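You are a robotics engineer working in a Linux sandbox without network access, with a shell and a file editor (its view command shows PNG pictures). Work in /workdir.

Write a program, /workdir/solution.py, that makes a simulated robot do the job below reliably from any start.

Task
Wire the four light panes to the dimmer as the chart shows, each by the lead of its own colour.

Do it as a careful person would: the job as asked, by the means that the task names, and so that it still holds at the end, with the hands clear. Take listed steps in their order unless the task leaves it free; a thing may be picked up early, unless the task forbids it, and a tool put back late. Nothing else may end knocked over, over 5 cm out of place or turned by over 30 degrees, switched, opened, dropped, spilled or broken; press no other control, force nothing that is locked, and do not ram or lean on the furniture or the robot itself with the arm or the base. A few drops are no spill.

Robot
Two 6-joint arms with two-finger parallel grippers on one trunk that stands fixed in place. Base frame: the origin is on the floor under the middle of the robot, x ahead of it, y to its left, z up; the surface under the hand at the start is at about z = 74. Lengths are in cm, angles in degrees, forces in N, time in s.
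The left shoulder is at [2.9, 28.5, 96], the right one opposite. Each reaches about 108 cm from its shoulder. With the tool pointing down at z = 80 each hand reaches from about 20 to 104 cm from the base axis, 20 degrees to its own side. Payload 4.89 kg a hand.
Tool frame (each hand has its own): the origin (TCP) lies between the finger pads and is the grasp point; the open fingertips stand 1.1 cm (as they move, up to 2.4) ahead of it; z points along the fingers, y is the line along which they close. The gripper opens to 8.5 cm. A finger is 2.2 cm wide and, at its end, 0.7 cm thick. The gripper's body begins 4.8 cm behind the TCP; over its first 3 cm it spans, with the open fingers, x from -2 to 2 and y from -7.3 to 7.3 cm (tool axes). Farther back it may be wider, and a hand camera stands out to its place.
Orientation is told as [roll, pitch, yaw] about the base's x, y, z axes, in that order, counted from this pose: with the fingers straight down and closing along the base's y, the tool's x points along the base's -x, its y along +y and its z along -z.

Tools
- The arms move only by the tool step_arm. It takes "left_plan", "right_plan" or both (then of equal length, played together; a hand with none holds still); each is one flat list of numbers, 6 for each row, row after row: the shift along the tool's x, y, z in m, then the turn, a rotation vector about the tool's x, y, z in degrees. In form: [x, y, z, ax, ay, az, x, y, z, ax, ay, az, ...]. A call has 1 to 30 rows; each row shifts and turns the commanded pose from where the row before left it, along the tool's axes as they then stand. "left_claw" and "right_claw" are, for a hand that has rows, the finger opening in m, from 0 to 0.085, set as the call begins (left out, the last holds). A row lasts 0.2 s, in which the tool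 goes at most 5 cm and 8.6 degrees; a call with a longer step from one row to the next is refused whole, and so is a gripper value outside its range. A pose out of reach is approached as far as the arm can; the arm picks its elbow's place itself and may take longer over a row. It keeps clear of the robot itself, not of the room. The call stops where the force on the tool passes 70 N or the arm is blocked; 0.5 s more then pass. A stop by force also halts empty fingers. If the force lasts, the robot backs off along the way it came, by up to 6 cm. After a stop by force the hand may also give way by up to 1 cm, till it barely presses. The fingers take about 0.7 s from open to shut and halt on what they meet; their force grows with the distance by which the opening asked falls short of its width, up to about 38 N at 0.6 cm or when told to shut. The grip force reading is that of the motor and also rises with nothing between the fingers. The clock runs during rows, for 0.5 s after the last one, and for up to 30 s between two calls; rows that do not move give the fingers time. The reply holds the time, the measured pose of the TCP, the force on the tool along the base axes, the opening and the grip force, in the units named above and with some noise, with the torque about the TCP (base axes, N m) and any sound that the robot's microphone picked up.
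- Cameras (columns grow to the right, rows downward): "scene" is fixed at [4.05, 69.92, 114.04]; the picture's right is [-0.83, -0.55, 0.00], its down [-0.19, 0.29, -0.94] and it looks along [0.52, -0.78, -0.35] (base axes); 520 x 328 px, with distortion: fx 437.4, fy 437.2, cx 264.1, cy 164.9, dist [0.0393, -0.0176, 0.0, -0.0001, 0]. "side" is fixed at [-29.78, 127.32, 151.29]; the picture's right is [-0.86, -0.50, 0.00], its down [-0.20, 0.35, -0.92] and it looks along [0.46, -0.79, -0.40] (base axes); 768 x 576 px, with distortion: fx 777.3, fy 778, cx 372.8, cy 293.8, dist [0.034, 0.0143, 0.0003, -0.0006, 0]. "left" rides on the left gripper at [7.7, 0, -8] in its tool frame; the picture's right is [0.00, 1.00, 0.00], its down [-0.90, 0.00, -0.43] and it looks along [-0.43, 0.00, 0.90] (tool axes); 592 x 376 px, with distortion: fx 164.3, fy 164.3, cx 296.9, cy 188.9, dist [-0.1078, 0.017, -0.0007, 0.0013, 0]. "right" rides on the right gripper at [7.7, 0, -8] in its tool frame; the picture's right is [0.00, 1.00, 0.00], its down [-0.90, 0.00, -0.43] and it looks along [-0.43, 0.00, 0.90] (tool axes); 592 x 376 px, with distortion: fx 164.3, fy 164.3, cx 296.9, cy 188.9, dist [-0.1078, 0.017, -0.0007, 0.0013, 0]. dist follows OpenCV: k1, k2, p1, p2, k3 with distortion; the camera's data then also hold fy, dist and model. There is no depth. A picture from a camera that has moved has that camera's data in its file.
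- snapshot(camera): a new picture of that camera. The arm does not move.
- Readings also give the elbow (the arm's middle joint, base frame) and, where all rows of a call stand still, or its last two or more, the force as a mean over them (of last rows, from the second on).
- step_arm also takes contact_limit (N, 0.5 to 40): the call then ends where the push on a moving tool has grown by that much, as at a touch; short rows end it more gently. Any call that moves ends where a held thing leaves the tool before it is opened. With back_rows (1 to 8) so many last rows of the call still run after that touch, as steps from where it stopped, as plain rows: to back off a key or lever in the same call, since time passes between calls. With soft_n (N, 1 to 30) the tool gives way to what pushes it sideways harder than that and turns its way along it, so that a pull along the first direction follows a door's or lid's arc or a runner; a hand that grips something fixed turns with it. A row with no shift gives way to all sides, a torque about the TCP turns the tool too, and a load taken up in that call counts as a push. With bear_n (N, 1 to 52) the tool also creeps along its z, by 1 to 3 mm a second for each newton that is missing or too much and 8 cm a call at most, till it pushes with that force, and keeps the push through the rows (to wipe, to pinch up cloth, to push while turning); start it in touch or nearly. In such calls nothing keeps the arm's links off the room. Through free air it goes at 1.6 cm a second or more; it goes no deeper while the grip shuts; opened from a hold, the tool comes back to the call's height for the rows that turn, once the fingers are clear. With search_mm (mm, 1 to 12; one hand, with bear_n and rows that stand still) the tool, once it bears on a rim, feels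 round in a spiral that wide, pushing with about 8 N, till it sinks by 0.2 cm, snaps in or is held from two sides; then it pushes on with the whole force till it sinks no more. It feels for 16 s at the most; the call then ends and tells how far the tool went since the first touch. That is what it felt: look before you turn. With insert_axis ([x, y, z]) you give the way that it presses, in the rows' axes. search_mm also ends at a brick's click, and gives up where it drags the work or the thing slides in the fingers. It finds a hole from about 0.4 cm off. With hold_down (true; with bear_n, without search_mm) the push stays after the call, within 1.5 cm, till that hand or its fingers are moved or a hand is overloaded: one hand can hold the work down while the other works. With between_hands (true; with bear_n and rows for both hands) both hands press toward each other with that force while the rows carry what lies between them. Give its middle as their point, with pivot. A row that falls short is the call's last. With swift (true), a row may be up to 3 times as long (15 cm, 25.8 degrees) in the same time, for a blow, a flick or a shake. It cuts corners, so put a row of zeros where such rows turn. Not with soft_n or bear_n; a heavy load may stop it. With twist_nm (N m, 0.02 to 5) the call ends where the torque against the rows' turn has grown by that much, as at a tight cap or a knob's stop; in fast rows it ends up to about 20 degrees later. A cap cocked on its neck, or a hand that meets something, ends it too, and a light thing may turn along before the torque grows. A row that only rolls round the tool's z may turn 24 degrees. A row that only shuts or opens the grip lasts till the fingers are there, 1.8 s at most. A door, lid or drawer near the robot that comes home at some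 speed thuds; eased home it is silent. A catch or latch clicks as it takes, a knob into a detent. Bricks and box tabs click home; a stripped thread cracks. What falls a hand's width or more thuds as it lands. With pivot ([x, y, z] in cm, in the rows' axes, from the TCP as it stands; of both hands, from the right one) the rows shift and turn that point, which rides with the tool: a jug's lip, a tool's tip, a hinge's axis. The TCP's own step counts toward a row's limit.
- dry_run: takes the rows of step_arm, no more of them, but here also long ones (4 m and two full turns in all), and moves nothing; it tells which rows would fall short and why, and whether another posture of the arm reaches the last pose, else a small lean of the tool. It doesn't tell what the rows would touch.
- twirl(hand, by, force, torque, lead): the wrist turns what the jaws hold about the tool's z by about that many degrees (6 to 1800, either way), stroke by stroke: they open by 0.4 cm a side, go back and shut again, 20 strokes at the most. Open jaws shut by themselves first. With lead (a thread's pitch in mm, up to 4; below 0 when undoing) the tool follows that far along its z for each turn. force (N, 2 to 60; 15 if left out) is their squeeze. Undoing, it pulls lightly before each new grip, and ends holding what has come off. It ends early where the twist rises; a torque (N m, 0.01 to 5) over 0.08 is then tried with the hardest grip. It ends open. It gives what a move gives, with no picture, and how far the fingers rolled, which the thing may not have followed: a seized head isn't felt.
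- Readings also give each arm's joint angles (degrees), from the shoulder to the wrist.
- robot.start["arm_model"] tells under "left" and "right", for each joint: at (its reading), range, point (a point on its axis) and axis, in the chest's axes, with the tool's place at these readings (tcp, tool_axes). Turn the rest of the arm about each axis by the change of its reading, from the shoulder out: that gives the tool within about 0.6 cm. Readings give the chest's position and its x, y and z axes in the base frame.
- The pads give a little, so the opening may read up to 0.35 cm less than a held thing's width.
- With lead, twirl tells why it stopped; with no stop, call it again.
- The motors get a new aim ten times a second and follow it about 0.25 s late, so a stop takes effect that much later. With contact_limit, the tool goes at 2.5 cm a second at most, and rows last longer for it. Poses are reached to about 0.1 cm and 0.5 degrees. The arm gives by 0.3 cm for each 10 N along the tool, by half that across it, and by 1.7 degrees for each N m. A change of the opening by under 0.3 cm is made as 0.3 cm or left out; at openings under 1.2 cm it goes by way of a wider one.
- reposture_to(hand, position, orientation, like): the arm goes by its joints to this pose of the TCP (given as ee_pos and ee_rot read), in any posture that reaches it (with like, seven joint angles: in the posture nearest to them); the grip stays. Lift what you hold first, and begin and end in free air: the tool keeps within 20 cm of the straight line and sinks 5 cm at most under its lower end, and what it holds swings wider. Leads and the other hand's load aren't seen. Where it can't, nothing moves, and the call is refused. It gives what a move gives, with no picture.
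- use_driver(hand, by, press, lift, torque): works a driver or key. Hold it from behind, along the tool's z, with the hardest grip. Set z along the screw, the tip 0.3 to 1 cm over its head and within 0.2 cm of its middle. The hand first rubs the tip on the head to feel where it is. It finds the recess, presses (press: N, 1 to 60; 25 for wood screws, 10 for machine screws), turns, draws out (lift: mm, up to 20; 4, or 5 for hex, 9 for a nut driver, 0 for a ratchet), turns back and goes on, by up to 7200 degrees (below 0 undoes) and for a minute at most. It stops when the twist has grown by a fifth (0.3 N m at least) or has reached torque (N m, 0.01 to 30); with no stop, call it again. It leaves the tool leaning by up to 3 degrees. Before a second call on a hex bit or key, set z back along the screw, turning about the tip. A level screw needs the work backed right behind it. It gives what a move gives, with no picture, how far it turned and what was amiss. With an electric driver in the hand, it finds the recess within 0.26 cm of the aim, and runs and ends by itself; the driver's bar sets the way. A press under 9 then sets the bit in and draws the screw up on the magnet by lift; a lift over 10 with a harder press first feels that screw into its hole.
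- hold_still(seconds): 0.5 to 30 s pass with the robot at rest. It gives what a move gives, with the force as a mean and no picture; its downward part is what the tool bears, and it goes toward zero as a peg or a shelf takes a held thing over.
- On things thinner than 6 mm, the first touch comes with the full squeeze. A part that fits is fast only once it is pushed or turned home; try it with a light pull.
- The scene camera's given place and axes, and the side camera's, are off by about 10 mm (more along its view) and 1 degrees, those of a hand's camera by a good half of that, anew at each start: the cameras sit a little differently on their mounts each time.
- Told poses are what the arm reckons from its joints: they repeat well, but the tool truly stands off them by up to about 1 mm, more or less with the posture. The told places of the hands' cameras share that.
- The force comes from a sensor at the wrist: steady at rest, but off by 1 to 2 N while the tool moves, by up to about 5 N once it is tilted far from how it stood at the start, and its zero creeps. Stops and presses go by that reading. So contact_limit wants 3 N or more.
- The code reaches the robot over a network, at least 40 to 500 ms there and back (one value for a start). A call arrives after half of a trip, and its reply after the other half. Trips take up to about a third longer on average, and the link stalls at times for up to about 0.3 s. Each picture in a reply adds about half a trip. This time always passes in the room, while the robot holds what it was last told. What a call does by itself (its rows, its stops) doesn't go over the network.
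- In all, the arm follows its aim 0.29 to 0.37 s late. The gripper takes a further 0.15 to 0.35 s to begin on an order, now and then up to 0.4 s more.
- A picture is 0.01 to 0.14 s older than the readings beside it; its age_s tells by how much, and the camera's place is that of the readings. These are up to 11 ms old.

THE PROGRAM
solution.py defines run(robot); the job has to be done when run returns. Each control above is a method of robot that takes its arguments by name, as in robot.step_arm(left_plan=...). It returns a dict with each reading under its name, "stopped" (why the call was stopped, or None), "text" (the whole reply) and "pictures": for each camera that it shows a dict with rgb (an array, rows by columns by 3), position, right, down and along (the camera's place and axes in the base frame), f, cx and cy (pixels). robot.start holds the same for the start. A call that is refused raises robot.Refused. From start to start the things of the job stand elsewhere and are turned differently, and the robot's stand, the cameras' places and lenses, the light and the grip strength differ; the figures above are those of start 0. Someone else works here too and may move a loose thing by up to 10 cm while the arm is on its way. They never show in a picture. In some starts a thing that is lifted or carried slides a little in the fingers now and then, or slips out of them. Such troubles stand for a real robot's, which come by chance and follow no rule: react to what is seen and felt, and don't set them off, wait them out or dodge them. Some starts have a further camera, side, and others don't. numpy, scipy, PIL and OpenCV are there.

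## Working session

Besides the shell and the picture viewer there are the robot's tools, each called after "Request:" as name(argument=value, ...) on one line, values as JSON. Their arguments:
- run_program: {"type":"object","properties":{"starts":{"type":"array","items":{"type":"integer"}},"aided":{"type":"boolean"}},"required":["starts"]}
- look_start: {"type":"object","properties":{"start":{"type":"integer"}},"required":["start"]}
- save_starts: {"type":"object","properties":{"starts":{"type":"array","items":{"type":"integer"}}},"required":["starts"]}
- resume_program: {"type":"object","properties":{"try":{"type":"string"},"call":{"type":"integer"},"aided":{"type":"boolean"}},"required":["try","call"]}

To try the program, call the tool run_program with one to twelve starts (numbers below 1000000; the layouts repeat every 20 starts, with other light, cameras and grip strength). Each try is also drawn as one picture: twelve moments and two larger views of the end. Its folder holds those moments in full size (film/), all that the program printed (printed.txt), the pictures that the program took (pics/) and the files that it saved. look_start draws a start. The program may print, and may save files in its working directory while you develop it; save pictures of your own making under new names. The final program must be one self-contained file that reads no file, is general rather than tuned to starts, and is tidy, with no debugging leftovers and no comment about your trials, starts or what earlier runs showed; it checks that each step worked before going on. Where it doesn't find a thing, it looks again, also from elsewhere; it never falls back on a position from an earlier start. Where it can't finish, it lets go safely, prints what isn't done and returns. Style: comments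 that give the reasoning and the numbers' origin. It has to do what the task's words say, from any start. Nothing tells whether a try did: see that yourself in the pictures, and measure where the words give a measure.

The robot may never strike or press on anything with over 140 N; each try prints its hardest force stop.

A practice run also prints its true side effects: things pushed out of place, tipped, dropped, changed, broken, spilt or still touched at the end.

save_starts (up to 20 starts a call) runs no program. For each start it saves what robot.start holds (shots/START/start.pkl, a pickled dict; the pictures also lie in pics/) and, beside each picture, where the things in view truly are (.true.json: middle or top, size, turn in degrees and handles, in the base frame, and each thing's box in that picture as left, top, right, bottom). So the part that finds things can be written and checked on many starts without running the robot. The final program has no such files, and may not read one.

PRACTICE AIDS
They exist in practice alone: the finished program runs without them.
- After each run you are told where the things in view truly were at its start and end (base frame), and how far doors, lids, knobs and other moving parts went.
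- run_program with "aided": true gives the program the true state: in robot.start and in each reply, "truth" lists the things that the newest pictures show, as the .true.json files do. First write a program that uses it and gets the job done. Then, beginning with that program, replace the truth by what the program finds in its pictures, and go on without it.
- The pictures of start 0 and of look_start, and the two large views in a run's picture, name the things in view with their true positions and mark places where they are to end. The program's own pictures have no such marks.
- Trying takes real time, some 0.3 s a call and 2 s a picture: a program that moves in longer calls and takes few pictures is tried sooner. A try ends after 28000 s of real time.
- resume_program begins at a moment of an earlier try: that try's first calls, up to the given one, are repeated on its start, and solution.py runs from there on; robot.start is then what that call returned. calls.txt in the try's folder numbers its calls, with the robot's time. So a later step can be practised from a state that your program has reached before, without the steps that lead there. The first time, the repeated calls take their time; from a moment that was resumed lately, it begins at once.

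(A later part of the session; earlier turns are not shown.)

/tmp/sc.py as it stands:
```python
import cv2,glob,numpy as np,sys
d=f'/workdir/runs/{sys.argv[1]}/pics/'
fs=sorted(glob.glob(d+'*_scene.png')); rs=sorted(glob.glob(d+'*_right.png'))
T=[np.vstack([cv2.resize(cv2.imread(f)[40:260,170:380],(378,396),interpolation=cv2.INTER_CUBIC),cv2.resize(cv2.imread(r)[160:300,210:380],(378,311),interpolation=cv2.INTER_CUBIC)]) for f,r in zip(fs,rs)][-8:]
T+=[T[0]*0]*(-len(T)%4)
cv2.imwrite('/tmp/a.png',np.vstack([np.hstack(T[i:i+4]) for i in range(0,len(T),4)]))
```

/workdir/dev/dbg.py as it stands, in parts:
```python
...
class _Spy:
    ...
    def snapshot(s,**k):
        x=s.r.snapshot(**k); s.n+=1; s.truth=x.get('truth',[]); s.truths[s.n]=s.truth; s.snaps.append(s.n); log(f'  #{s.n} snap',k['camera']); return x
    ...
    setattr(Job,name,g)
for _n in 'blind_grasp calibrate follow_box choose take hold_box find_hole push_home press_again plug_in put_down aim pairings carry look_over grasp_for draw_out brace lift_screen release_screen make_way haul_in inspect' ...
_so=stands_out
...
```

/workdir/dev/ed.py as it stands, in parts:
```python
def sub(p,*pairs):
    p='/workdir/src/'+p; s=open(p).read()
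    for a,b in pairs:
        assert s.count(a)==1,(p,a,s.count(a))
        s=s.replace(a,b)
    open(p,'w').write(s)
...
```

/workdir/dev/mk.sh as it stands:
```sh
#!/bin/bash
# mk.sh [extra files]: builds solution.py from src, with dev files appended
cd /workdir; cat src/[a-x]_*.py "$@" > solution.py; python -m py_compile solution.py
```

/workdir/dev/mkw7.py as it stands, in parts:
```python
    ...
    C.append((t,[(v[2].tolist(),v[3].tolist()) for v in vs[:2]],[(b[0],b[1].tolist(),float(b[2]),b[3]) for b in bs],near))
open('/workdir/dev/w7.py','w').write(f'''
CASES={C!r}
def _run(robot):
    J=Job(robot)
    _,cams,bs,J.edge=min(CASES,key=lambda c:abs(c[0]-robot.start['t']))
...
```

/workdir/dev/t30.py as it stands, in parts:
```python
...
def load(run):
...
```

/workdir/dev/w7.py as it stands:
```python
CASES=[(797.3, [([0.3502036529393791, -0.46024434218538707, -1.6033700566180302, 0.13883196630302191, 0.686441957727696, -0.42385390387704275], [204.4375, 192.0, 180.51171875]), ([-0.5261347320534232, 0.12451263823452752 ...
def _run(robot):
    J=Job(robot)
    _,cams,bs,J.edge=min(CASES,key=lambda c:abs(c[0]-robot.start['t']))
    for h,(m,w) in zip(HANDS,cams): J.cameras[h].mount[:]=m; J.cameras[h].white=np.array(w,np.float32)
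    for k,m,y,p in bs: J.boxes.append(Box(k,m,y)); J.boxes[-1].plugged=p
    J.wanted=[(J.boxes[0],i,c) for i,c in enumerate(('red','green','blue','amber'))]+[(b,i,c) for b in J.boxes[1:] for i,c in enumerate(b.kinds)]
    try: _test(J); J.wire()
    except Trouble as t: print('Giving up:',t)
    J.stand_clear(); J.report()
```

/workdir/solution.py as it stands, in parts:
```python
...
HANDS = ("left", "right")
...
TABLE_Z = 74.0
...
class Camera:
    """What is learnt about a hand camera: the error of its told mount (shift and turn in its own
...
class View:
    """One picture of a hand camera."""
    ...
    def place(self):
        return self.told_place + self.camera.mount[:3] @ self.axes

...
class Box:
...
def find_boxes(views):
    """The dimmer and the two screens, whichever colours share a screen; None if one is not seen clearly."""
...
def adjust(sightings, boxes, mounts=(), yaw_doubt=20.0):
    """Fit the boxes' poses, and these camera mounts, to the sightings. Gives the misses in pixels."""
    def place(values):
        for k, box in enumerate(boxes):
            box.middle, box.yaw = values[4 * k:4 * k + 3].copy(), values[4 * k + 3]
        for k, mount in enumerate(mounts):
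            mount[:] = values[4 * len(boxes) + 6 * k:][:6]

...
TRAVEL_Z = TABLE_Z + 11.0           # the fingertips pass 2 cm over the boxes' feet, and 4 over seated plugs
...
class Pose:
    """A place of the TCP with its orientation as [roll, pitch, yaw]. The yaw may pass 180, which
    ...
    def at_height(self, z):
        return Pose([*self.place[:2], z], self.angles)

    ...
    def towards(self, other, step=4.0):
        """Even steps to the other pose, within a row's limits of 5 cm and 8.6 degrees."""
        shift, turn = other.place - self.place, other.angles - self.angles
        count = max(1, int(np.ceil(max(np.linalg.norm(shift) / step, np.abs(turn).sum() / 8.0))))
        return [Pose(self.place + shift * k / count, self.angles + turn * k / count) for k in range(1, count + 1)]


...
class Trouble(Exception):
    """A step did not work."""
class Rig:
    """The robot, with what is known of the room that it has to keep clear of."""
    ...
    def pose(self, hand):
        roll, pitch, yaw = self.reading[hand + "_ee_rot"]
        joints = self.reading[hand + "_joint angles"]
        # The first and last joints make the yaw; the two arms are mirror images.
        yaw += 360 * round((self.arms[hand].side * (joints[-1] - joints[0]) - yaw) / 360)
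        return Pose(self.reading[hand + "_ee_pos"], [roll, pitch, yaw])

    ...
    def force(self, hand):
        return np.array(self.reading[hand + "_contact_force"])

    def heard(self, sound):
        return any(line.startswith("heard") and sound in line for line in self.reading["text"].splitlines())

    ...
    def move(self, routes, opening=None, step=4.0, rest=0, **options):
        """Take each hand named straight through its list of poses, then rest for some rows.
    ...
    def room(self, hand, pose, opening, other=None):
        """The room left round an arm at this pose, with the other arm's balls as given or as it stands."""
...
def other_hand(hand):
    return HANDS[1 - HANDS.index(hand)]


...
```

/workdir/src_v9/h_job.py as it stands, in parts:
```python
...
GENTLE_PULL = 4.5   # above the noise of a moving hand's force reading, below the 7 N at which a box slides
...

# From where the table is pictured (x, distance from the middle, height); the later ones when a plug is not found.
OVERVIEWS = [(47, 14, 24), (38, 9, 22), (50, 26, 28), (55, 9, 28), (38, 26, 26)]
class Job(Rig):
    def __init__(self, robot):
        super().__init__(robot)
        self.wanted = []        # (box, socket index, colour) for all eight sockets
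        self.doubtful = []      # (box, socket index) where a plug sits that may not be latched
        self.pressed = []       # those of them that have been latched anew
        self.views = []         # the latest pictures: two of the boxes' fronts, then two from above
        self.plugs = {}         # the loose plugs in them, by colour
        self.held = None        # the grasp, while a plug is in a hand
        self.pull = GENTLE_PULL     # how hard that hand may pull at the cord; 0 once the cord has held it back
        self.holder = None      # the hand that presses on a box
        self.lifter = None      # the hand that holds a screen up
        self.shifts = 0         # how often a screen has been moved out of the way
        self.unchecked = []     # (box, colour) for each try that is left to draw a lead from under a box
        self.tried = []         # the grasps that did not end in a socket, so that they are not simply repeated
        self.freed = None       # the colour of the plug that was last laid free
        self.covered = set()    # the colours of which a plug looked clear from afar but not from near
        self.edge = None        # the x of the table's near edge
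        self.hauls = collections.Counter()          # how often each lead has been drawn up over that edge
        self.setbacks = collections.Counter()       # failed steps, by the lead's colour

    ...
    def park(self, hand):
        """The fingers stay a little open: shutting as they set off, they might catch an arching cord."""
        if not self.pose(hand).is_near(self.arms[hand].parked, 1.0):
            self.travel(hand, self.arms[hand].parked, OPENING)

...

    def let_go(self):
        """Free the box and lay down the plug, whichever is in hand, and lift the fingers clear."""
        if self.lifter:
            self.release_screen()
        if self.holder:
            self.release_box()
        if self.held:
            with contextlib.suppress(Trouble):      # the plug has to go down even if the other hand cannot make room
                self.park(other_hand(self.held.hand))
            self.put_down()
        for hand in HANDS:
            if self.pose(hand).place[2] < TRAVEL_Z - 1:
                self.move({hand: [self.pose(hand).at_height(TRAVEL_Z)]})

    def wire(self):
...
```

View /tmp/a.png

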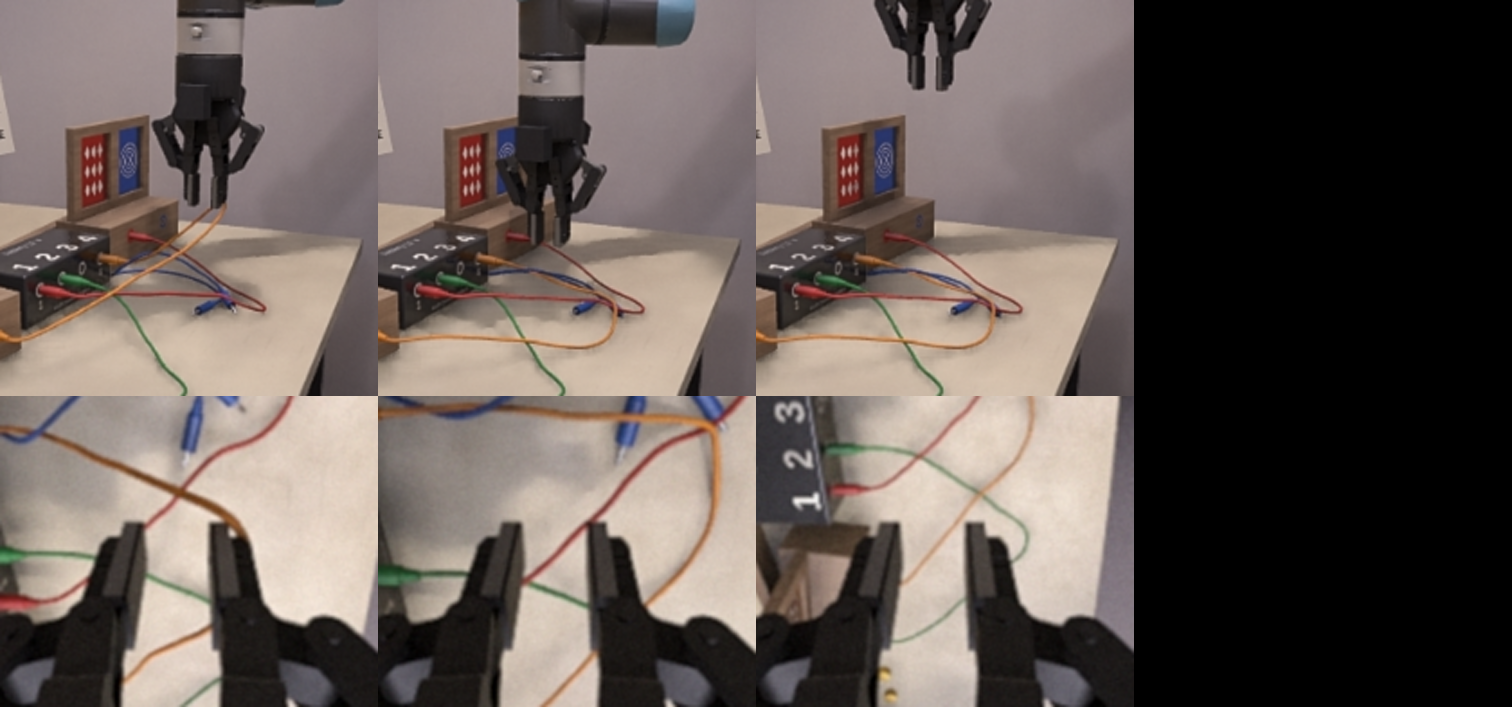

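```bash
cd /workdir && PYTHONPATH=dev python3 - <<'E'
from ed import *
sub('h_job.py',
("""# From where the table is pictured""",
"""# How a hand sheds a cord that clings to it: (ahead, left, turn). The cords are fast at the boxes, so ahead they go slack.
SHEDDING = [(4, 0, 0), (4, 4, 45), (4, -4, -45), (-3, 0, 0)]
TAUT_Z = TABLE_Z + 28.0     # a lead that is plugged in at both ends cannot be lifted higher

# From where the table is pictured"""),
("""        self.shifts = 0         # how often""",
"""        self.caught = None      # the hand that a cord clings to
        self.shifts = 0         # how often"""),
("""    def let_go(self):
""",
'''    def rise(self, hand):
        """Take an empty hand straight up from among the cords. One of them may cling to a fingertip and would drag its
        boxes along, so the hand feels for the least pull that can be felt, and gives slack until the cord drops off."""
        low, gap = self.pose(hand).at_height(TRAVEL_Z), self.gap(hand)
        self.move({hand: [low]})
        with contextlib.suppress(Trouble):
            self.park(other_hand(hand))
        self.caught = hand
        for ahead, left, turn in SHEDDING:
            steps = self.pose(hand).towards(self.pose(hand).at_height(TAUT_Z), 2.0)
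            way = list(itertools.takewhile(lambda pose: self.room(hand, pose, gap) > 0, steps))
            if not self.move({hand: way}, contact_limit=3):
                self.caught = None
                return
            self.move({hand: [self.pose(hand).at_height(TRAVEL_Z)]})
            slack = Pose(low.place + [ahead, left, 0], low.angles + [0, 0, turn])
            if self.room(hand, slack, gap) > 0.5:
                self.move({hand: [slack]}, rest=1, contact_limit=GENTLE_PULL)
        raise Trouble("a cord clings to the fingers")

    def let_go(self):
'''),
("""            if self.pose(hand).place[2] < TRAVEL_Z - 1:
                self.move({hand: [self.pose(hand).at_height(TRAVEL_Z)]})
""",
"""            if self.pose(hand).place[2] < TRAVEL_Z + 1:
                self.rise(hand)
"""),
("""            with contextlib.suppress(Trouble):
                self.park(hand)

    def report""",
"""            with contextlib.suppress(Trouble):
                if hand != self.caught:
                    self.park(hand)

    def report"""),
)
E
sed -i "s/make_way haul_in inspect'/make_way haul_in inspect rise'/" dev/dbg.py
dev/mk.sh && python3 - <<'E'
import json,cv2,numpy as np,glob
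exec(open('/workdir/solution.py').read())
cams={h:Camera() for h in HANDS}
def V(n):
    d='/workdir/runs/057_start406/pics/'+n
    p=json.load(open(d+'.json')); p['rgb']=cv2.imread(d+'.png')[...,::-1]
    return View(p,cams[n.split('_')[1]])
V('005_left');V('006_right')
views=[V(n) for n in '009_left 010_right 014_left 015_right'.split()]
boxes=find_boxes(views)
views+=[V(n) for n in '019_left 021_left 024_left 026_left 029_left 033_right 035_right 038_right 040_right 043_right'.split()]
mounts=[c.mount for c in cams.values()]
for find in (search_rings, functools.partial(sight_rings, reach=0.6)):
    m=adjust(find(views,boxes),boxes,mounts)
print(np.percentile(m,80),[(b.kinds,b.middle,b.yaw) for b in boxes])
order=('red','green','blue','amber')
bs=[(b.kinds,b.middle.tolist(),float(b.yaw),{i:c for i,c in enumerate(order if b.is_dimmer else b.kinds) if c!='blue'}) for b in boxes]
C=[(0,[(cams[h].mount.tolist(),cams[h].white.tolist()) for h in HANDS],bs,27.5)]
t=open('/workdir/dev/w7.py').read()
open('/workdir/dev/w7.py','w').write(f'\nCASES={C!r}\n'+t[t.index('def _run'):])
E
dev/mk.sh dev/dbg.py dev/w7.py; tail -12 solution.py | cut -c1-200
```

```text
0.29844660340771806 [(('white', 'white', 'white', 'white'), array([57.79075431,  0.68902606, 78.27136596]), np.float64(-5.091387231875307)), (('red', 'blue'), array([ 57.1675093 , -23.26629502,  78.2300899 ]), np.float64(-7.493274232593426)), (('green', 'amber'), array([59.02421559, 25.45865797, 78.29305736]), np.float64(-13.651461125180425))]
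    print('calls',spy.n,'real',round(_time.time()-spy.t0))

CASES=[(0, [([-0.3894615941620264, 0.09870676932858968, -0.19887370648781683, 0.08772433175271432, -0.31162530714736864, 0.36496087688413203], [164.3671875, 150.40234375, 139.375]), ([0.75001394676900
def _run(robot):
    J=Job(robot)
    _,cams,bs,J.edge=min(CASES,key=lambda c:abs(c[0]-robot.start['t']))
    for h,(m,w) in zip(HANDS,cams): J.cameras[h].mount[:]=m; J.cameras[h].white=np.array(w,np.float32)
    for k,m,y,p in bs: J.boxes.append(Box(k,m,y)); J.boxes[-1].plugged=p
    J.wanted=[(J.boxes[0],i,c) for i,c in enumerate(('red','green','blue','amber'))]+[(b,i,c) for b in J.boxes[1:] for i,c in enumerate(b.kinds)]
    try: _test(J); J.wire()
    except Trouble as t: print('Giving up:',t)
    J.stand_clear(); J.report()
```

Request:
resume_program(try="057_start406", call=377)

```text
start 406: the program crashed; ended at 780 s after 0 calls; force stops 0; side effects: lp amber lead is still touched; lp red lead is still touched; picture: runs/061_start406/film.png
truly, at the start (base frame, cm): green lead middle [48.5, -19.1, 74.3]; green plug middle [47.3, -5.6, 74.6], turned -109.0 degrees; green plug middle [52.1, -4.2, 74.6], turned -178.0 degrees; amber lead middle [36.8, 27.0, 74.2]; amber plug middle [34.6, 12.6, 74.5], turned 14.0 degrees; amber plug middle [39.4, 12.6, 74.5], turned 5.0 degrees; red lead middle [48.0, 26.5, 74.2]; red plug middle [45.5, 12.1, 74.5], turned 13.0 degrees; red plug middle [50.3, 12.1, 74.5], turned 5.0 degrees; blue lead middle [48.9, -7.6, 74.2]; blue plug middle [38.4, 2.5, 74.5], turned 37.0 degrees; blue plug middle [42.3, 5.4, 74.5], turned 42.0 degrees; red and blue screen middle [61.6, -23.9, 83.9], turned -98.0 degrees; green and amber screen middle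 [63.4, 24.4, 83.9], turned -103.0 degrees; wiring chart middle [83.4, 1.5, 91.3], turned -99.0 degrees; dimmer middle [62.2, 0.2, 77.3], turned -95.0 degrees
truly, at the end (base frame, cm): green lead middle [45.7, 18.3, 75.7]; green plug middle [59.0, 30.7, 78.2], turned 74.0 degrees; green plug middle [56.7, 3.0, 78.2], turned 82.0 degrees; amber lead middle [45.3, 4.2, 80.0]; amber plug middle [55.9, -6.2, 78.2], turned -92.0 degrees; amber plug middle [56.7, 20.7, 78.2], turned 78.0 degrees; red lead middle [45.5, -7.0, 79.7]; red plug middle [56.6, -18.1, 78.2], turned -104.0 degrees; red plug middle [57.1, 7.6, 78.2], turned 86.0 degrees; blue lead middle [49.4, -10.5, 75.5]; blue plug middle [42.3, -3.1, 74.6], turned -13.0 degrees; blue plug middle [39.2, -6.1, 74.8], turned 24.0 degrees; dimmer middle [62.2, 0.2, 77.3], turned -95.0 degrees; red and blue screen middle [61.6, -23.9, 83.9], turned -98.0 degrees; green and amber screen middle [63.4, 24.4, 83.9], turned -103.0 degrees; wiring chart middle [83.4, 1.5, 91.3], turned -99.0 degrees
Traceback (most recent call last):
  File "solution.py", line 1820, in run
    _run(spy)
    ~~~~^^^^^
  File "solution.py", line 1830, in _run
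    try: _test(J); J.wire()
         ^^^^^
NameError: name '_test' is not defined
```

```bash
cd /workdir && cut -c1-190 runs/061_start406/log.txt | grep -v snap | head -150
```

```text
(no output)
```

```bash
cd /workdir && sed -i 's/_test(J); //' dev/w7.py && dev/mk.sh dev/dbg.py dev/w7.py
```

```text
(no output)
```

Request:
resume_program(try="057_start406", call=377)

```text
start 406: the program ran to its end; ended at 1190 s after 198 calls; force stops 0; side effects: none; picture: runs/062_start406/film.png
truly, at the start (base frame, cm): green lead middle [48.5, -19.1, 74.3]; green plug middle [47.3, -5.6, 74.6], turned -109.0 degrees; green plug middle [52.1, -4.2, 74.6], turned -178.0 degrees; amber lead middle [36.8, 27.0, 74.2]; amber plug middle [34.6, 12.6, 74.5], turned 14.0 degrees; amber plug middle [39.4, 12.6, 74.5], turned 5.0 degrees; red lead middle [48.0, 26.5, 74.2]; red plug middle [45.5, 12.1, 74.5], turned 13.0 degrees; red plug middle [50.3, 12.1, 74.5], turned 5.0 degrees; blue lead middle [48.9, -7.6, 74.2]; blue plug middle [38.4, 2.5, 74.5], turned 37.0 degrees; blue plug middle [42.3, 5.4, 74.5], turned 42.0 degrees; red and blue screen middle [61.6, -23.9, 83.9], turned -98.0 degrees; green and amber screen middle [63.4, 24.4, 83.9], turned -103.0 degrees; wiring chart middle [83.4, 1.5, 91.3], turned -99.0 degrees; dimmer middle [62.2, 0.2, 77.3], turned -95.0 degrees
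truly, at the end (base frame, cm): green lead middle [45.8, 18.5, 75.6]; green plug middle [59.0, 30.7, 78.2], turned 74.0 degrees; green plug middle [56.7, 3.0, 78.2], turned 82.0 degrees; amber lead middle [44.3, 5.3, 76.3]; amber plug middle [55.9, -6.1, 78.2], turned -98.0 degrees; amber plug middle [56.8, 20.7, 78.2], turned 80.0 degrees; red lead middle [45.6, -4.2, 76.6]; red plug middle [56.6, -18.1, 78.2], turned -103.0 degrees; red plug middle [57.1, 7.6, 78.2], turned 86.0 degrees; blue lead middle [51.0, -12.2, 77.8]; blue plug middle [55.4, -28.2, 78.2], turned -98.0 degrees; blue plug middle [56.3, -1.6, 78.2], turned -95.0 degrees
All four panes are wired as the chart shows.
calls 198 real 428
```

```bash
cd /workdir && cut -c1-190 runs/062_start406/log.txt | grep -v snap | head -130
```

```text
> rise (right)
  #1 t781/2 R 1r [42.44,-3.65,84.98] [0.0,0.3,84.6] F[0.6,1.1,-0.5] g2.24  
  #2 t783/6 R 9r [42.49,-3.59,88.61] [0.0,0.2,84.6] F[1.3,0.6,0.2] g2.24 {'cl': 3} STOP row 3 (right hand): limit
  #3 t784/8 R 1r [42.51,-3.59,84.97] [0.0,0.3,84.6] F[0.9,0.5,0.9] g2.24  
  #4 t787/10 R 2r [46.42,-3.73,85.01] [0.0,0.3,84.6] F[0.3,0.5,-0.2] g2.24 {'cl': 4.5} 
  #5 t794/13 R 9r [46.35,-3.80,102.00] [0.0,0.3,84.6] F[0.5,0.5,0.0] g2.24 {'cl': 3} 
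> look_over ((47 14 24))
  #6 t799/14 R 18r [41.75,-13.25,91.03] [0.4,-40.1,-0.7] F[0.3,-0.1,1.1] g8.48 {'right_claw': 0.085} 
  #7 t802/15 L 12r [41.79,14.70,91.07] [-0.2,-39.7,0.3] F[-0.7,-1.3,-0.4] g8.53 {'left_claw': 0.085} 
< follow_box True Box(white [57.79,0.66,78.25] -4.9 [0, 1, 3])
< follow_box True Box(red [57.08,-23.24,78.27] -7.3 [0])
< follow_box True Box(green [58.91,25.47,78.27] -13.3 [0, 1])
  #10 t806/20 R 8r [47.03,-13.33,97.91] [0.1,-0.2,0.0] F[0.5,-0.3,0.2] g8.48 {'right_claw': 0.085} 
  #11 t809/21 L 8r [47.03,14.64,98.01] [-0.2,0.0,0.1] F[-0.4,0.3,-0.1] g8.53 {'left_claw': 0.085} 
< pairings ((Plug(blue [38.33,-4.69,74.55] h129 s0.94) white 2))
< grasp_for Grasp(right blue [38.59,-10.60] h-153 s0.94 to=None [43.80,-7.95,76.47] [0,0,27] o2.2 CORD) Plug(blue [38.33,-4.69,74.55] h129 s0.94)
< choose Grasp(right blue [38.59,-10.60] h-153 s0.94 to=None [43.80,-7.95,76.47] [0,0,27] o2.2 CORD) 
> haul_in (red)
< haul_in False 
> haul_in (amber)
< haul_in False 
> haul_in (green)
< haul_in False 
> haul_in (blue)
< haul_in False 
> take (Grasp(right blue [38.59,-10.60] h-153 s0.94 to=None [43.80,-7.95,76.47] [0,0,27] o2.2 CORD))
  #14 t814/25 L 11r [36.06,37.90,118.03] [-0.1,0.1,0.0] F[0.0,0.0,0.2] g2.16 {'left_claw': 0.022} 
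  #15 t817/26 R 6r [43.73,-7.98,84.96] [0.0,0.2,27.3] F[1.4,0.2,0.3] g2.24 {'right_claw': 0.022} 
  #16 t821/27 R 3r [43.83,-7.97,77.30] [0.0,0.2,26.8] F[1.0,-0.2,0.7] g2.24 {'cl': 6} 
  #17 t822/28 R 5r [43.86,-7.93,76.46] [-0.1,-0.3,26.8] F[0.2,0.2,0.6] g2.24 {'cl': 4} 
  #18 t824/30 R 1r [43.86,-7.93,76.47] [-0.1,-0.3,26.8] F[0.3,0.4,-0.1] g0.2 {'right_claw': 0.0} 
> put_down ()
  #19 t840/59 R 18r [47.83,8.17,77.68] [0.0,0.2,26.8] F[0.2,0.1,0.4] g0.16 {'cl': 4.5} 
  #20 t842/63 R 6r [47.89,8.07,76.82] [0.0,0.2,26.8] F[1.1,0.3,1.5] g0.2 {'cl': 4} STOP row 6 (right hand): limit
  #21 t844/65 R 1r [47.79,8.08,76.81] [-0.1,-0.2,26.8] F[-0.1,0.5,1.7] g2.16 {'right_claw': 0.022} 
> rise (right)
  #22 t845/68 R 3r [47.87,8.05,84.94] [-0.1,-0.3,26.8] F[0.9,0.0,-0.7] g2.2  
  #23 t853/79 R 9r [47.86,8.07,102.05] [-0.1,-0.3,26.8] F[0.6,0.2,-0.7] g2.2 {'cl': 3} 
> look_over ((47 14 24))
  #24 t856/83 R 11r [41.86,-13.30,91.09] [0.0,-40.0,0.0] F[-0.2,0.1,0.6] g8.48 {'right_claw': 0.085}  heard: thud
  #25 t859/84 L 12r [41.87,14.71,91.00] [-0.1,-40.1,0.0] F[-0.4,-1.6,-0.3] g8.53 {'left_claw': 0.085} 
< follow_box True Box(white [57.80,0.67,78.26] -4.7 [0, 1, 3])
< follow_box True Box(red [57.15,-23.25,78.25] -7.9 [0])
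< follow_box True Box(green [58.95,25.53,78.27] -13.1 [0, 1])
  #28 t863/88 R 7r [47.00,-13.30,97.93] [0.0,0.0,0.1] F[0.3,-0.1,0.3] g8.48 {'right_claw': 0.085} 
  #29 t865/89 L 8r [46.97,14.62,98.02] [-0.1,-0.3,0.1] F[-0.3,0.4,-0.2] g8.53 {'left_claw': 0.085} 
< pairings ((Plug(blue [35.45,-2.32,74.55] h164 s0.91) red 1) (Plug(blue [39.20,-12.32,74.55] h159 s0.96) white 2))
< grasp_for Grasp(right blue [35.45,-2.32] h164 s0.91 to=('red', 1) [35.69,-2.40,76.47] [0,0,164] o2.2) Plug(blue [35.45,-2.32,74.55] h164 s0.91)
< choose Grasp(right blue [35.45,-2.32] h164 s0.91 to=('red', 1) [35.69,-2.40,76.47] [0,0,164] o2.2) 
> take (Grasp(right blue [35.45,-2.32] h164 s0.91 to=('red', 1) [35.69,-2.40,76.47] [0,0,164] o2.2))
  #32 t869/92 L 11r [36.09,38.00,118.07] [0.1,0.2,0.0] F[-0.2,0.1,0.2] g2.24 {'left_claw': 0.022} 
  #33 t874/94 R 23r [35.66,-2.41,84.93] [0.2,-0.2,163.5] F[0.9,0.5,0.3] g2.16 {'right_claw': 0.022} 
< aim Grasp(right blue [35.28,-2.53] h160 s0.89 to=('red', 1) [35.51,-2.61,76.47] [0,0,160] o2.2) 
  #35 t877/95 R 3r [35.51,-2.62,80.52] [0.1,0.0,160.7] F[0.6,0.6,0.5] g2.16 {'cl': 6} 
< aim Grasp(right blue [35.28,-2.53] h159 s0.89 to=('red', 1) [35.51,-2.62,76.47] [0,0,159] o2.2) 
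  #37 t880/97 R 2r [35.47,-2.64,77.21] [-0.2,-0.1,158.9] F[0.8,0.2,0.5] g2.16 {'cl': 6} 
  #38 t881/99 R 4r [35.56,-2.61,76.80] [-0.1,0.0,158.9] F[0.4,-0.1,2.5] g2.16 {'cl': 4} STOP row 4 (right hand): limit
  #39 t883/101 R 2r [35.49,-2.65,76.88] [-0.2,0.0,158.9] F[0.9,0.4,0.6] g2.16  
  #40 t884/103 R 1r [35.54,-2.62,76.91] [-0.2,0.0,158.9] F[0.6,0.5,0.4] g1.08 {'right_claw': 0.0} 
> plug_in (Box(red [57.15,-23.25,78.25] -7.9 [0]) 1)
  #41 t890/117 R 9r [37.17,-6.85,85.87] [0.0,-4.7,132.4] F[0.7,1.0,0.1] g1.08 {'cl': 4.5} 
  #42 t893/124 R 5r [38.85,-11.18,86.77] [-0.2,-9.7,105.5] F[1.1,1.2,-0.2] g1.08 {'cl': 4.5} 
  #43 t895/130 R 4r [40.48,-15.49,87.61] [0.0,-14.2,78.8] F[1.6,0.9,-0.1] g1.08 {'cl': 4.5} 
  #44 t898/135 R 5r [42.08,-19.69,88.51] [-0.1,-19.3,52.0] F[1.3,1.0,0.2] g1.08 {'cl': 4.5} 
  #45 t901/141 R 4r [43.75,-23.98,89.36] [-0.2,-24.1,25.7] F[0.7,1.2,0.1] g1.08 {'cl': 4.5} 
  #46 t904/147 R 5r [45.44,-28.29,90.24] [0.0,-28.7,-1.5] F[0.4,1.7,-0.4] g1.08 {'cl': 4.5} 
  #47 t905/150 R 2r [45.82,-29.27,90.41] [0.1,-29.8,-7.7] F[-0.4,1.5,-0.4] g1.08 {'cl': 4.5} 
< follow_box False Box(red [57.15,-23.25,78.25] -7.9 [0])
  #49 t908/157 R 4r [46.55,-24.52,90.47] [0.2,-30.3,-8.3] F[-0.7,-0.4,0.1] g1.08 {'cl': 4.5} 
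< follow_box True Box(red [57.09,-23.36,78.27] -7.4 [0])
> hold_box (Box(red [57.09,-23.36,78.27] -7.4 [0]) 1)
  #51 t914/161 L 20r [59.23,-17.86,85.68] [8.0,-32.6,-64.5] F[-0.3,-2.0,-0.5] g0.0 {'left_claw': 0.0} 
  #52 t916/162 L 1r [59.39,-17.82,83.40] [8.0,-32.6,-64.5] F[-0.2,-2.2,-0.3] g0.0 {'cl': 6} 
  #53 t917/163 L 7r [59.36,-17.81,83.20] [8.0,-32.7,-64.5] F[0.3,-2.4,0.8] g0.0 {'cl': 4} STOP row 4 (left hand): limit
  #54 t919/165 L 5r [59.31,-17.77,83.15] [8.7,-33.9,-64.9] F[-6.1,3.2,43.5] g0.0 {'bear_n': 45.0, 'hold_down': True, 'insert_axis': [0.538, -0.118, 0.835]} 
  #55 t921/167 L 6r [59.26,-17.76,83.13] [9.8,-34.7,-65.5] F[7.9,-5.9,44.8] g0.0 {'bear_n': 45.0, 'hold_down': True, 'insert_axis': [0.538, -0.118, 0.835]} 
< hold_box -0.00 
  #56 t925/176 R 6r [50.99,-30.20,86.64] [0.1,-29.9,-7.7] F[-0.5,0.9,-0.2] g1.08 {'cl': 4.5}  lF[8,-6,45]
> find_hole (Box(red [57.08,-23.29,78.27] -7.3 [0]) 1 -0.00)
  #58 t926/179 R 1r [51.46,-29.66,86.31] [-0.2,-22.4,-7.4] F[-0.2,0.0,-0.1] g1.08 {'cl': 4.5}  lF[8,-6,45]
  #59 t928/181 R 1r [51.87,-29.00,85.72] [0.3,-15.0,-7.6] F[0.0,0.2,0.1] g1.08 {'cl': 4.5}  lF[8,-6,45]
  #60 t929/183 R 1r [52.29,-28.54,85.44] [-0.2,-7.6,-7.5] F[0.5,0.2,0.3] g1.08 {'cl': 4.5}  lF[8,-6,45]
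  #61 t931/186 R 1r [52.67,-27.86,84.92] [0.2,-0.1,-7.0] F[0.6,-0.3,-0.3] g1.08 {'cl': 4.5}  lF[7,-6,45]
  #62 t934/190 R 3r [52.81,-27.94,80.28] [0.0,0.2,-7.3] F[0.5,0.7,0.0] g1.08 {'cl': 4.5}  lF[7,-6,45]
  #63 t936/192 R 1r [52.94,-27.82,80.14] [0.0,0.2,-7.3] F[0.7,0.7,0.4] g1.08 {'cl': 12}  lF[7,-6,45]
  #64 t940/196 R 14r [53.81,-28.04,79.93] [-0.2,0.3,-7.2] F[0.7,1.2,-2.3] g1.08 {'cl': 11} STOP row 14 (right hand): limit lF[7,-5,45]
  #65 t941/197 R 3r [52.89,-27.91,80.19] [0.0,-0.1,-7.2] F[1.0,0.7,-0.3] g1.08   lF[7,-6,45]
  #66 t942/199 R 1r [53.19,-27.91,80.43] [0.0,-0.1,-7.2] F[0.9,0.5,-0.3] g1.08 {'cl': 12}  lF[8,-6,45]
  #67 t944/201 R 13r [53.64,-27.93,80.36] [-0.1,0.3,-7.7] F[-1.8,0.7,0.6] g1.08 {'cl': 11} STOP row 9 (right hand): limit lF[7,-5,45]
  #68 t946/202 R 2r [53.17,-27.91,80.41] [0.0,0.2,-7.7] F[0.8,0.5,-0.1] g1.08   lF[7,-6,45]
  #69 t947/204 R 2r [52.52,-27.86,79.75] [-0.2,-14.1,-7.3] F[0.7,0.3,0.3] g1.08 {'cl': 12}  lF[7,-6,45]
  #70 t950/207 R 13r [53.32,-27.89,79.74] [-0.3,-13.7,-7.4] F[-2.4,-0.2,-0.4] g1.08 {'cl': 11} STOP row 11 (right hand): limit lF[7,-6,45]
  #71 t951/209 R 3r [52.51,-27.82,79.78] [-0.1,-14.2,-6.9] F[0.4,0.5,0.0] g1.08   lF[7,-5,45]
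  #72 t952/211 R 2r [53.00,-27.90,79.89] [0.2,0.1,-7.4] F[1.0,0.4,-0.1] g1.08 {'cl': 12}  lF[7,-5,45]
  #73 t955/214 R 13r [53.95,-28.03,79.88] [0.1,0.1,-7.4] F[1.3,-0.2,0.3] g1.08 {'cl': 11} STOP row 13 (right hand): limit lF[7,-5,45]
  #74 t957/215 R 3r [52.92,-27.96,79.90] [0.1,0.1,-7.4] F[1.0,0.4,0.0] g1.08   lF[7,-6,45]
  #75 t958/216 R 1r [52.77,-27.78,80.01] [-0.2,-7.3,-7.4] F[0.9,0.3,-0.1] g1.08 {'cl': 12}  lF[7,-5,45]
  #76 t959/217 R 2r [52.73,-27.90,79.97] [0.0,-6.7,-7.4] F[0.7,0.3,-0.4] g1.08 {'cl': 8}  lF[7,-5,45]
  #77 t962/220 R 14r [53.43,-27.99,79.97] [0.1,-6.5,-7.0] F[-2.1,0.0,-0.3] g1.08 {'cl': 11} STOP row 12 (right hand): limit lF[7,-6,45]
  #78 t963/222 R 2r [52.75,-27.98,80.03] [0.0,-7.1,-7.0] F[0.7,0.2,-0.4] g1.08   lF[6,-5,45]
  #79 t964/224 R 1r [52.97,-27.64,80.26] [0.2,0.1,-7.5] F[0.3,0.4,-0.4] g1.08 {'cl': 12}  lF[6,-5,45]
  #80 t967/227 R 14r [53.68,-27.68,80.35] [0.1,0.7,-7.3] F[-2.5,1.7,-0.1] g1.08 {'cl': 11} STOP row 11 (right hand): limit lF[7,-5,45]
  #81 t968/228 R 2r [52.94,-27.64,80.31] [-0.1,-0.1,-7.3] F[1.0,0.4,-0.1] g1.08   lF[7,-5,45]
  #82 t969/230 R 2r [52.98,-28.08,80.06] [-0.1,0.0,-7.3] F[0.9,0.5,0.2] g1.08 {'cl': 12}  lF[6,-5,46]
  #83 t972/232 R 13r [53.61,-28.14,80.02] [-0.2,0.3,-7.3] F[-1.2,1.3,-0.3] g1.08 {'cl': 11} STOP row 10 (right hand): limit lF[7,-5,45]
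  #84 t973/234 R 2r [52.96,-28.09,80.03] [-0.2,0.3,-7.4] F[0.8,0.4,0.1] g1.08   lF[7,-5,45]
  #85 t974/235 R 1r [52.87,-28.15,80.36] [0.5,0.0,-7.3] F[0.5,0.6,-0.3] g1.08 {'cl': 12}  lF[7,-5,45]
  #86 t977/238 R 14r [53.59,-28.24,80.35] [-0.1,0.1,-7.4] F[-2.4,0.3,0.4] g1.08 {'cl': 11} STOP row 11 (right hand): limit lF[7,-5,45]
  #87 t978/239 R 2r [52.92,-28.17,80.38] [0.0,0.0,-7.4] F[0.8,0.6,0.0] g1.08   lF[6,-5,45]
  #88 t979/240 R 2r [53.03,-27.63,80.05] [0.0,0.0,-7.4] F[0.4,0.5,-0.1] g1.08 {'cl': 12}  lF[6,-5,45]
  #89 t982/243 R 13r [53.65,-27.72,80.00] [-0.1,0.0,-7.4] F[-1.7,-0.3,0.5] g1.08 {'cl': 11} STOP row 10 (right hand): limit lF[7,-5,45]
  #90 t983/244 R 2r [52.99,-27.63,80.03] [0.0,-0.1,-7.4] F[0.8,0.2,0.3] g1.08   lF[6,-5,45]
  #91 t984/246 R 2r [52.50,-27.69,79.83] [0.0,-14.1,-6.9] F[0.6,0.5,0.0] g1.08 {'cl': 12}  lF[6,-5,45]
  #92 t987/250 R 14r [53.33,-27.74,79.80] [0.0,-13.9,-7.5] F[-2.6,0.2,0.5] g1.08 {'cl': 11} STOP row 12 (right hand): limit lF[6,-5,45]
  #93 t988/251 R 3r [52.53,-27.69,79.86] [0.0,-13.9,-7.4] F[0.5,0.4,0.4] g1.08   lF[6,-5,45]
  #94 t989/253 R 1r [52.49,-27.99,79.84] [0.0,-13.9,-7.4] F[0.2,0.4,0.3] g1.08 {'cl': 12}  lF[6,-5,45]
  #95 t992/256 R 13r [53.27,-28.08,79.80] [0.0,-13.8,-7.5] F[-2.5,-0.1,0.2] g1.08 {'cl': 11} STOP row 11 (right hand): limit lF[6,-5,45]
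  #96 t993/258 R 3r [52.46,-28.03,79.87] [-0.2,-14.5,-7.3] F[-0.1,0.2,0.0] g1.08   lF[6,-5,45]
  #97 t994/259 R 2r [53.04,-27.90,79.67] [-0.1,0.3,-7.3] F[0.3,0.6,-0.1] g1.08 {'cl': 12}  lF[6,-5,45]
  #98 t997/262 R 13r [53.64,-27.93,79.64] [0.0,0.6,-7.2] F[-2.0,1.4,-0.2] g1.08 {'cl': 11} STOP row 11 (right hand): limit lF[6,-5,45]
  #99 t998/264 R 2r [52.92,-27.86,79.64] [0.3,0.0,-7.2] F[1.0,0.7,-0.1] g1.08   lF[6,-5,45]
  #100 t1000/265 R 3r [52.99,-27.91,80.70] [0.3,0.0,-7.2] F[0.5,0.7,-0.3] g1.08 {'cl': 12}  lF[6,-5,45]
  #101 t1002/267 R 13r [53.62,-28.00,80.66] [-0.3,0.1,-7.2] F[-1.5,0.8,-1.1] g1.08 {'cl': 11} STOP row 10 (right hand): limit lF[6,-5,45]
  #102 t1004/269 R 2r [52.94,-27.92,80.70] [-0.3,0.1,-7.2] F[0.9,0.1,0.5] g1.08   lF[6,-5,46]
  #103 t1005/270 R 2r [52.97,-27.91,79.93] [-0.1,-0.2,-7.7] F[0.7,0.3,0.2] g1.08 {'cl': 12}  lF[6,-5,45]
  #104 t1008/274 R 13r [53.94,-28.03,79.89] [0.2,0.5,-7.3] F[-1.9,-0.6,-0.8] g1.08 {'cl': 11} STOP row 13 (right hand): limit lF[6,-5,45]
> push_home (Box(red [57.08,-23.29,78.27] -7.3 [0]) 1 -0.00)
  #105 t1009/275 R 3r [53.93,-28.03,79.87] [-0.1,0.2,-7.3] F[-4.8,1.4,-0.4] g1.08   lF[6,-5,45]
  #106 t1010/276 R 3r [53.93,-28.03,79.88] [0.0,0.3,-7.3] F[-8.8,2.7,1.0] g1.08   lF[6,-5,45]
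  #107 t1012/277 R 3r [53.93,-28.03,79.86] [-0.1,-0.1,-7.3] F[-13.9,1.1,2.1] g1.08   lF[6,-5,45]
```

```bash
cd /workdir && grep -c thud runs/05[056]_*/log.txt | tr '\n' ' '; grep -B5 thud runs/05[56]_*/log.txt | cut -c6-200 | head -70; sed -n 395,403p runs/062_start406/calls.txt; head -3 runs/062_start406/calls.txt
cat > /tmp/exp2.py <<'E'

def run(robot):
    R=Rig(robot); h='right'
    def st(tag,s=None):
        print(tag,R.reading['t'],R.pose(h).place,R.pose(h).angles,R.force(h),R.gap(h),(s or '')[:30],R.heard('thud')); robot.snapshot(camera='scene'); robot.snapshot(camera='right')
    st('down')
    for z in (80,85,90,96,102):
        st('rise',R.move({h:[R.pose(h).at_height(z)]}))
E
cat src/[a-f]_*.py /tmp/exp2.py > solution.py
```

```text
runs/050_start251/log.txt:0 runs/050_start252/log.txt:0 runs/050_start253/log.txt:0 runs/050_start255/log.txt:0 runs/050_start256/log.txt:0 runs/050_start257/log.txt:0 runs/050_start258/log.txt:0 runs/050_start259/log.txt:1 runs/050_start260/log.txt:0 runs/050_start266/log.txt:0 runs/050_start274/log.txt:0 runs/050_start286/log.txt:0 runs/055_start300/log.txt:0 runs/055_start301/log.txt:0 runs/055_start305/log.txt:0 runs/055_start306/log.txt:0 runs/055_start308/log.txt:0 runs/055_start310/log.txt:0 runs/055_start314/log.txt:0 runs/055_start319/log.txt:0 runs/055_start320/log.txt:0 runs/055_start326/log.txt:0 runs/055_start334/log.txt:0 runs/055_start339/log.txt:0 runs/056_start303/log.txt:0 runs/056_start304/log.txt:0 runs/056_start307/log.txt:0 runs/056_start309/log.txt:0 runs/056_start311/log.txt:0 runs/056_start312/log.txt:0 runs/056_start315/log.txt:0 runs/056_start316/log.txt:0 runs/056_start322/log.txt:0 runs/056_start328/log.txt:0 runs/056_start340/log.txt:0 runs/056_start354/log.txt:0 395 824.1 s step_arm
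396 840.3 s step_arm
397 842.4 s step_arm
398 843.7 s step_arm
399 845.1 s step_arm
400 852.6 s step_arm
401 855.6 s step_arm
402 858.8 s step_arm
403 858.8 s snapshot
1 1.6 s step_arm
2 3.6 s step_arm
3 5.9 s step_arm
```

Request:
resume_program(try="062_start406", call=398)

```text
start 406: the program ran to its end; ended at 850 s after 17 calls; force stops 0; side effects: lp blue lead is still touched; picture: runs/063_start406/film.png
truly, at the start (base frame, cm): green lead middle [48.5, -19.1, 74.3]; green plug middle [47.3, -5.6, 74.6], turned -109.0 degrees; green plug middle [52.1, -4.2, 74.6], turned -178.0 degrees; amber lead middle [36.8, 27.0, 74.2]; amber plug middle [34.6, 12.6, 74.5], turned 14.0 degrees; amber plug middle [39.4, 12.6, 74.5], turned 5.0 degrees; red lead middle [48.0, 26.5, 74.2]; red plug middle [45.5, 12.1, 74.5], turned 13.0 degrees; red plug middle [50.3, 12.1, 74.5], turned 5.0 degrees; blue lead middle [48.9, -7.6, 74.2]; blue plug middle [38.4, 2.5, 74.5], turned 37.0 degrees; blue plug middle [42.3, 5.4, 74.5], turned 42.0 degrees; red and blue screen middle [61.6, -23.9, 83.9], turned -98.0 degrees; green and amber screen middle [63.4, 24.4, 83.9], turned -103.0 degrees; wiring chart middle [83.4, 1.5, 91.3], turned -99.0 degrees; dimmer middle [62.2, 0.2, 77.3], turned -95.0 degrees
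truly, at the end (base frame, cm): green lead middle [45.8, 18.5, 75.6]; green plug middle [59.0, 30.7, 78.2], turned 74.0 degrees; green plug middle [56.7, 3.1, 78.2], turned 79.0 degrees; amber lead middle [44.1, 5.8, 76.4]; amber plug middle [55.9, -6.1, 78.2], turned -94.0 degrees; amber plug middle [56.7, 20.7, 78.2], turned 79.0 degrees; red lead middle [44.3, -5.6, 76.4]; red plug middle [56.6, -18.1, 78.2], turned -104.0 degrees; red plug middle [57.1, 7.6, 78.2], turned 85.0 degrees; blue lead middle [48.5, 3.8, 90.3]; blue plug middle [35.5, -1.9, 74.6], turned 84.0 degrees; blue plug middle [46.4, 9.3, 93.8], turned -14.0 degrees; dimmer middle [62.2, 0.2, 77.3], turned -95.0 degrees; green and amber screen middle [63.4, 24.4, 83.9], turned -103.0 degrees; wiring chart middle [83.4, 1.5, 91.3], turned -99.0 degrees; red and blue screen middle [61.6, -23.9, 83.9], turned -98.0 degrees
down 843.7 [47.8   8.07 76.82] [-0.1 -0.2 26.8] [-0.1  0.5  1.7] 2.16  False
rise 844.9 [47.78  8.03 79.93] [-0.1 -0.3 26.8] [ 0.7  0.2 -0.2] 2.2  False
rise 846.2 [47.83  8.05 84.99] [-0.1 -0.3 26.8] [ 0.7  0.1 -0.5] 2.2  False
rise 847.5 [47.85  8.07 90.03] [-0.1 -0.3 26.8] [ 0.6  0.6 -0.1] 2.2  False
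rise 848.9 [47.91  8.07 95.94] [-0.1 -0.3 26.8] [ 0.6  0.2 -0.5] 2.2  False
rise 850.2 [ 47.89   8.08 102.04] [-0.1 -0.3 26.8] [ 0.6 -0.3 -0.2] 2.16  False
```

```bash
cd /workdir && cp final_057.py solution.py && python3 /tmp/sc.py 063_start406
```

```text
(no output)
```

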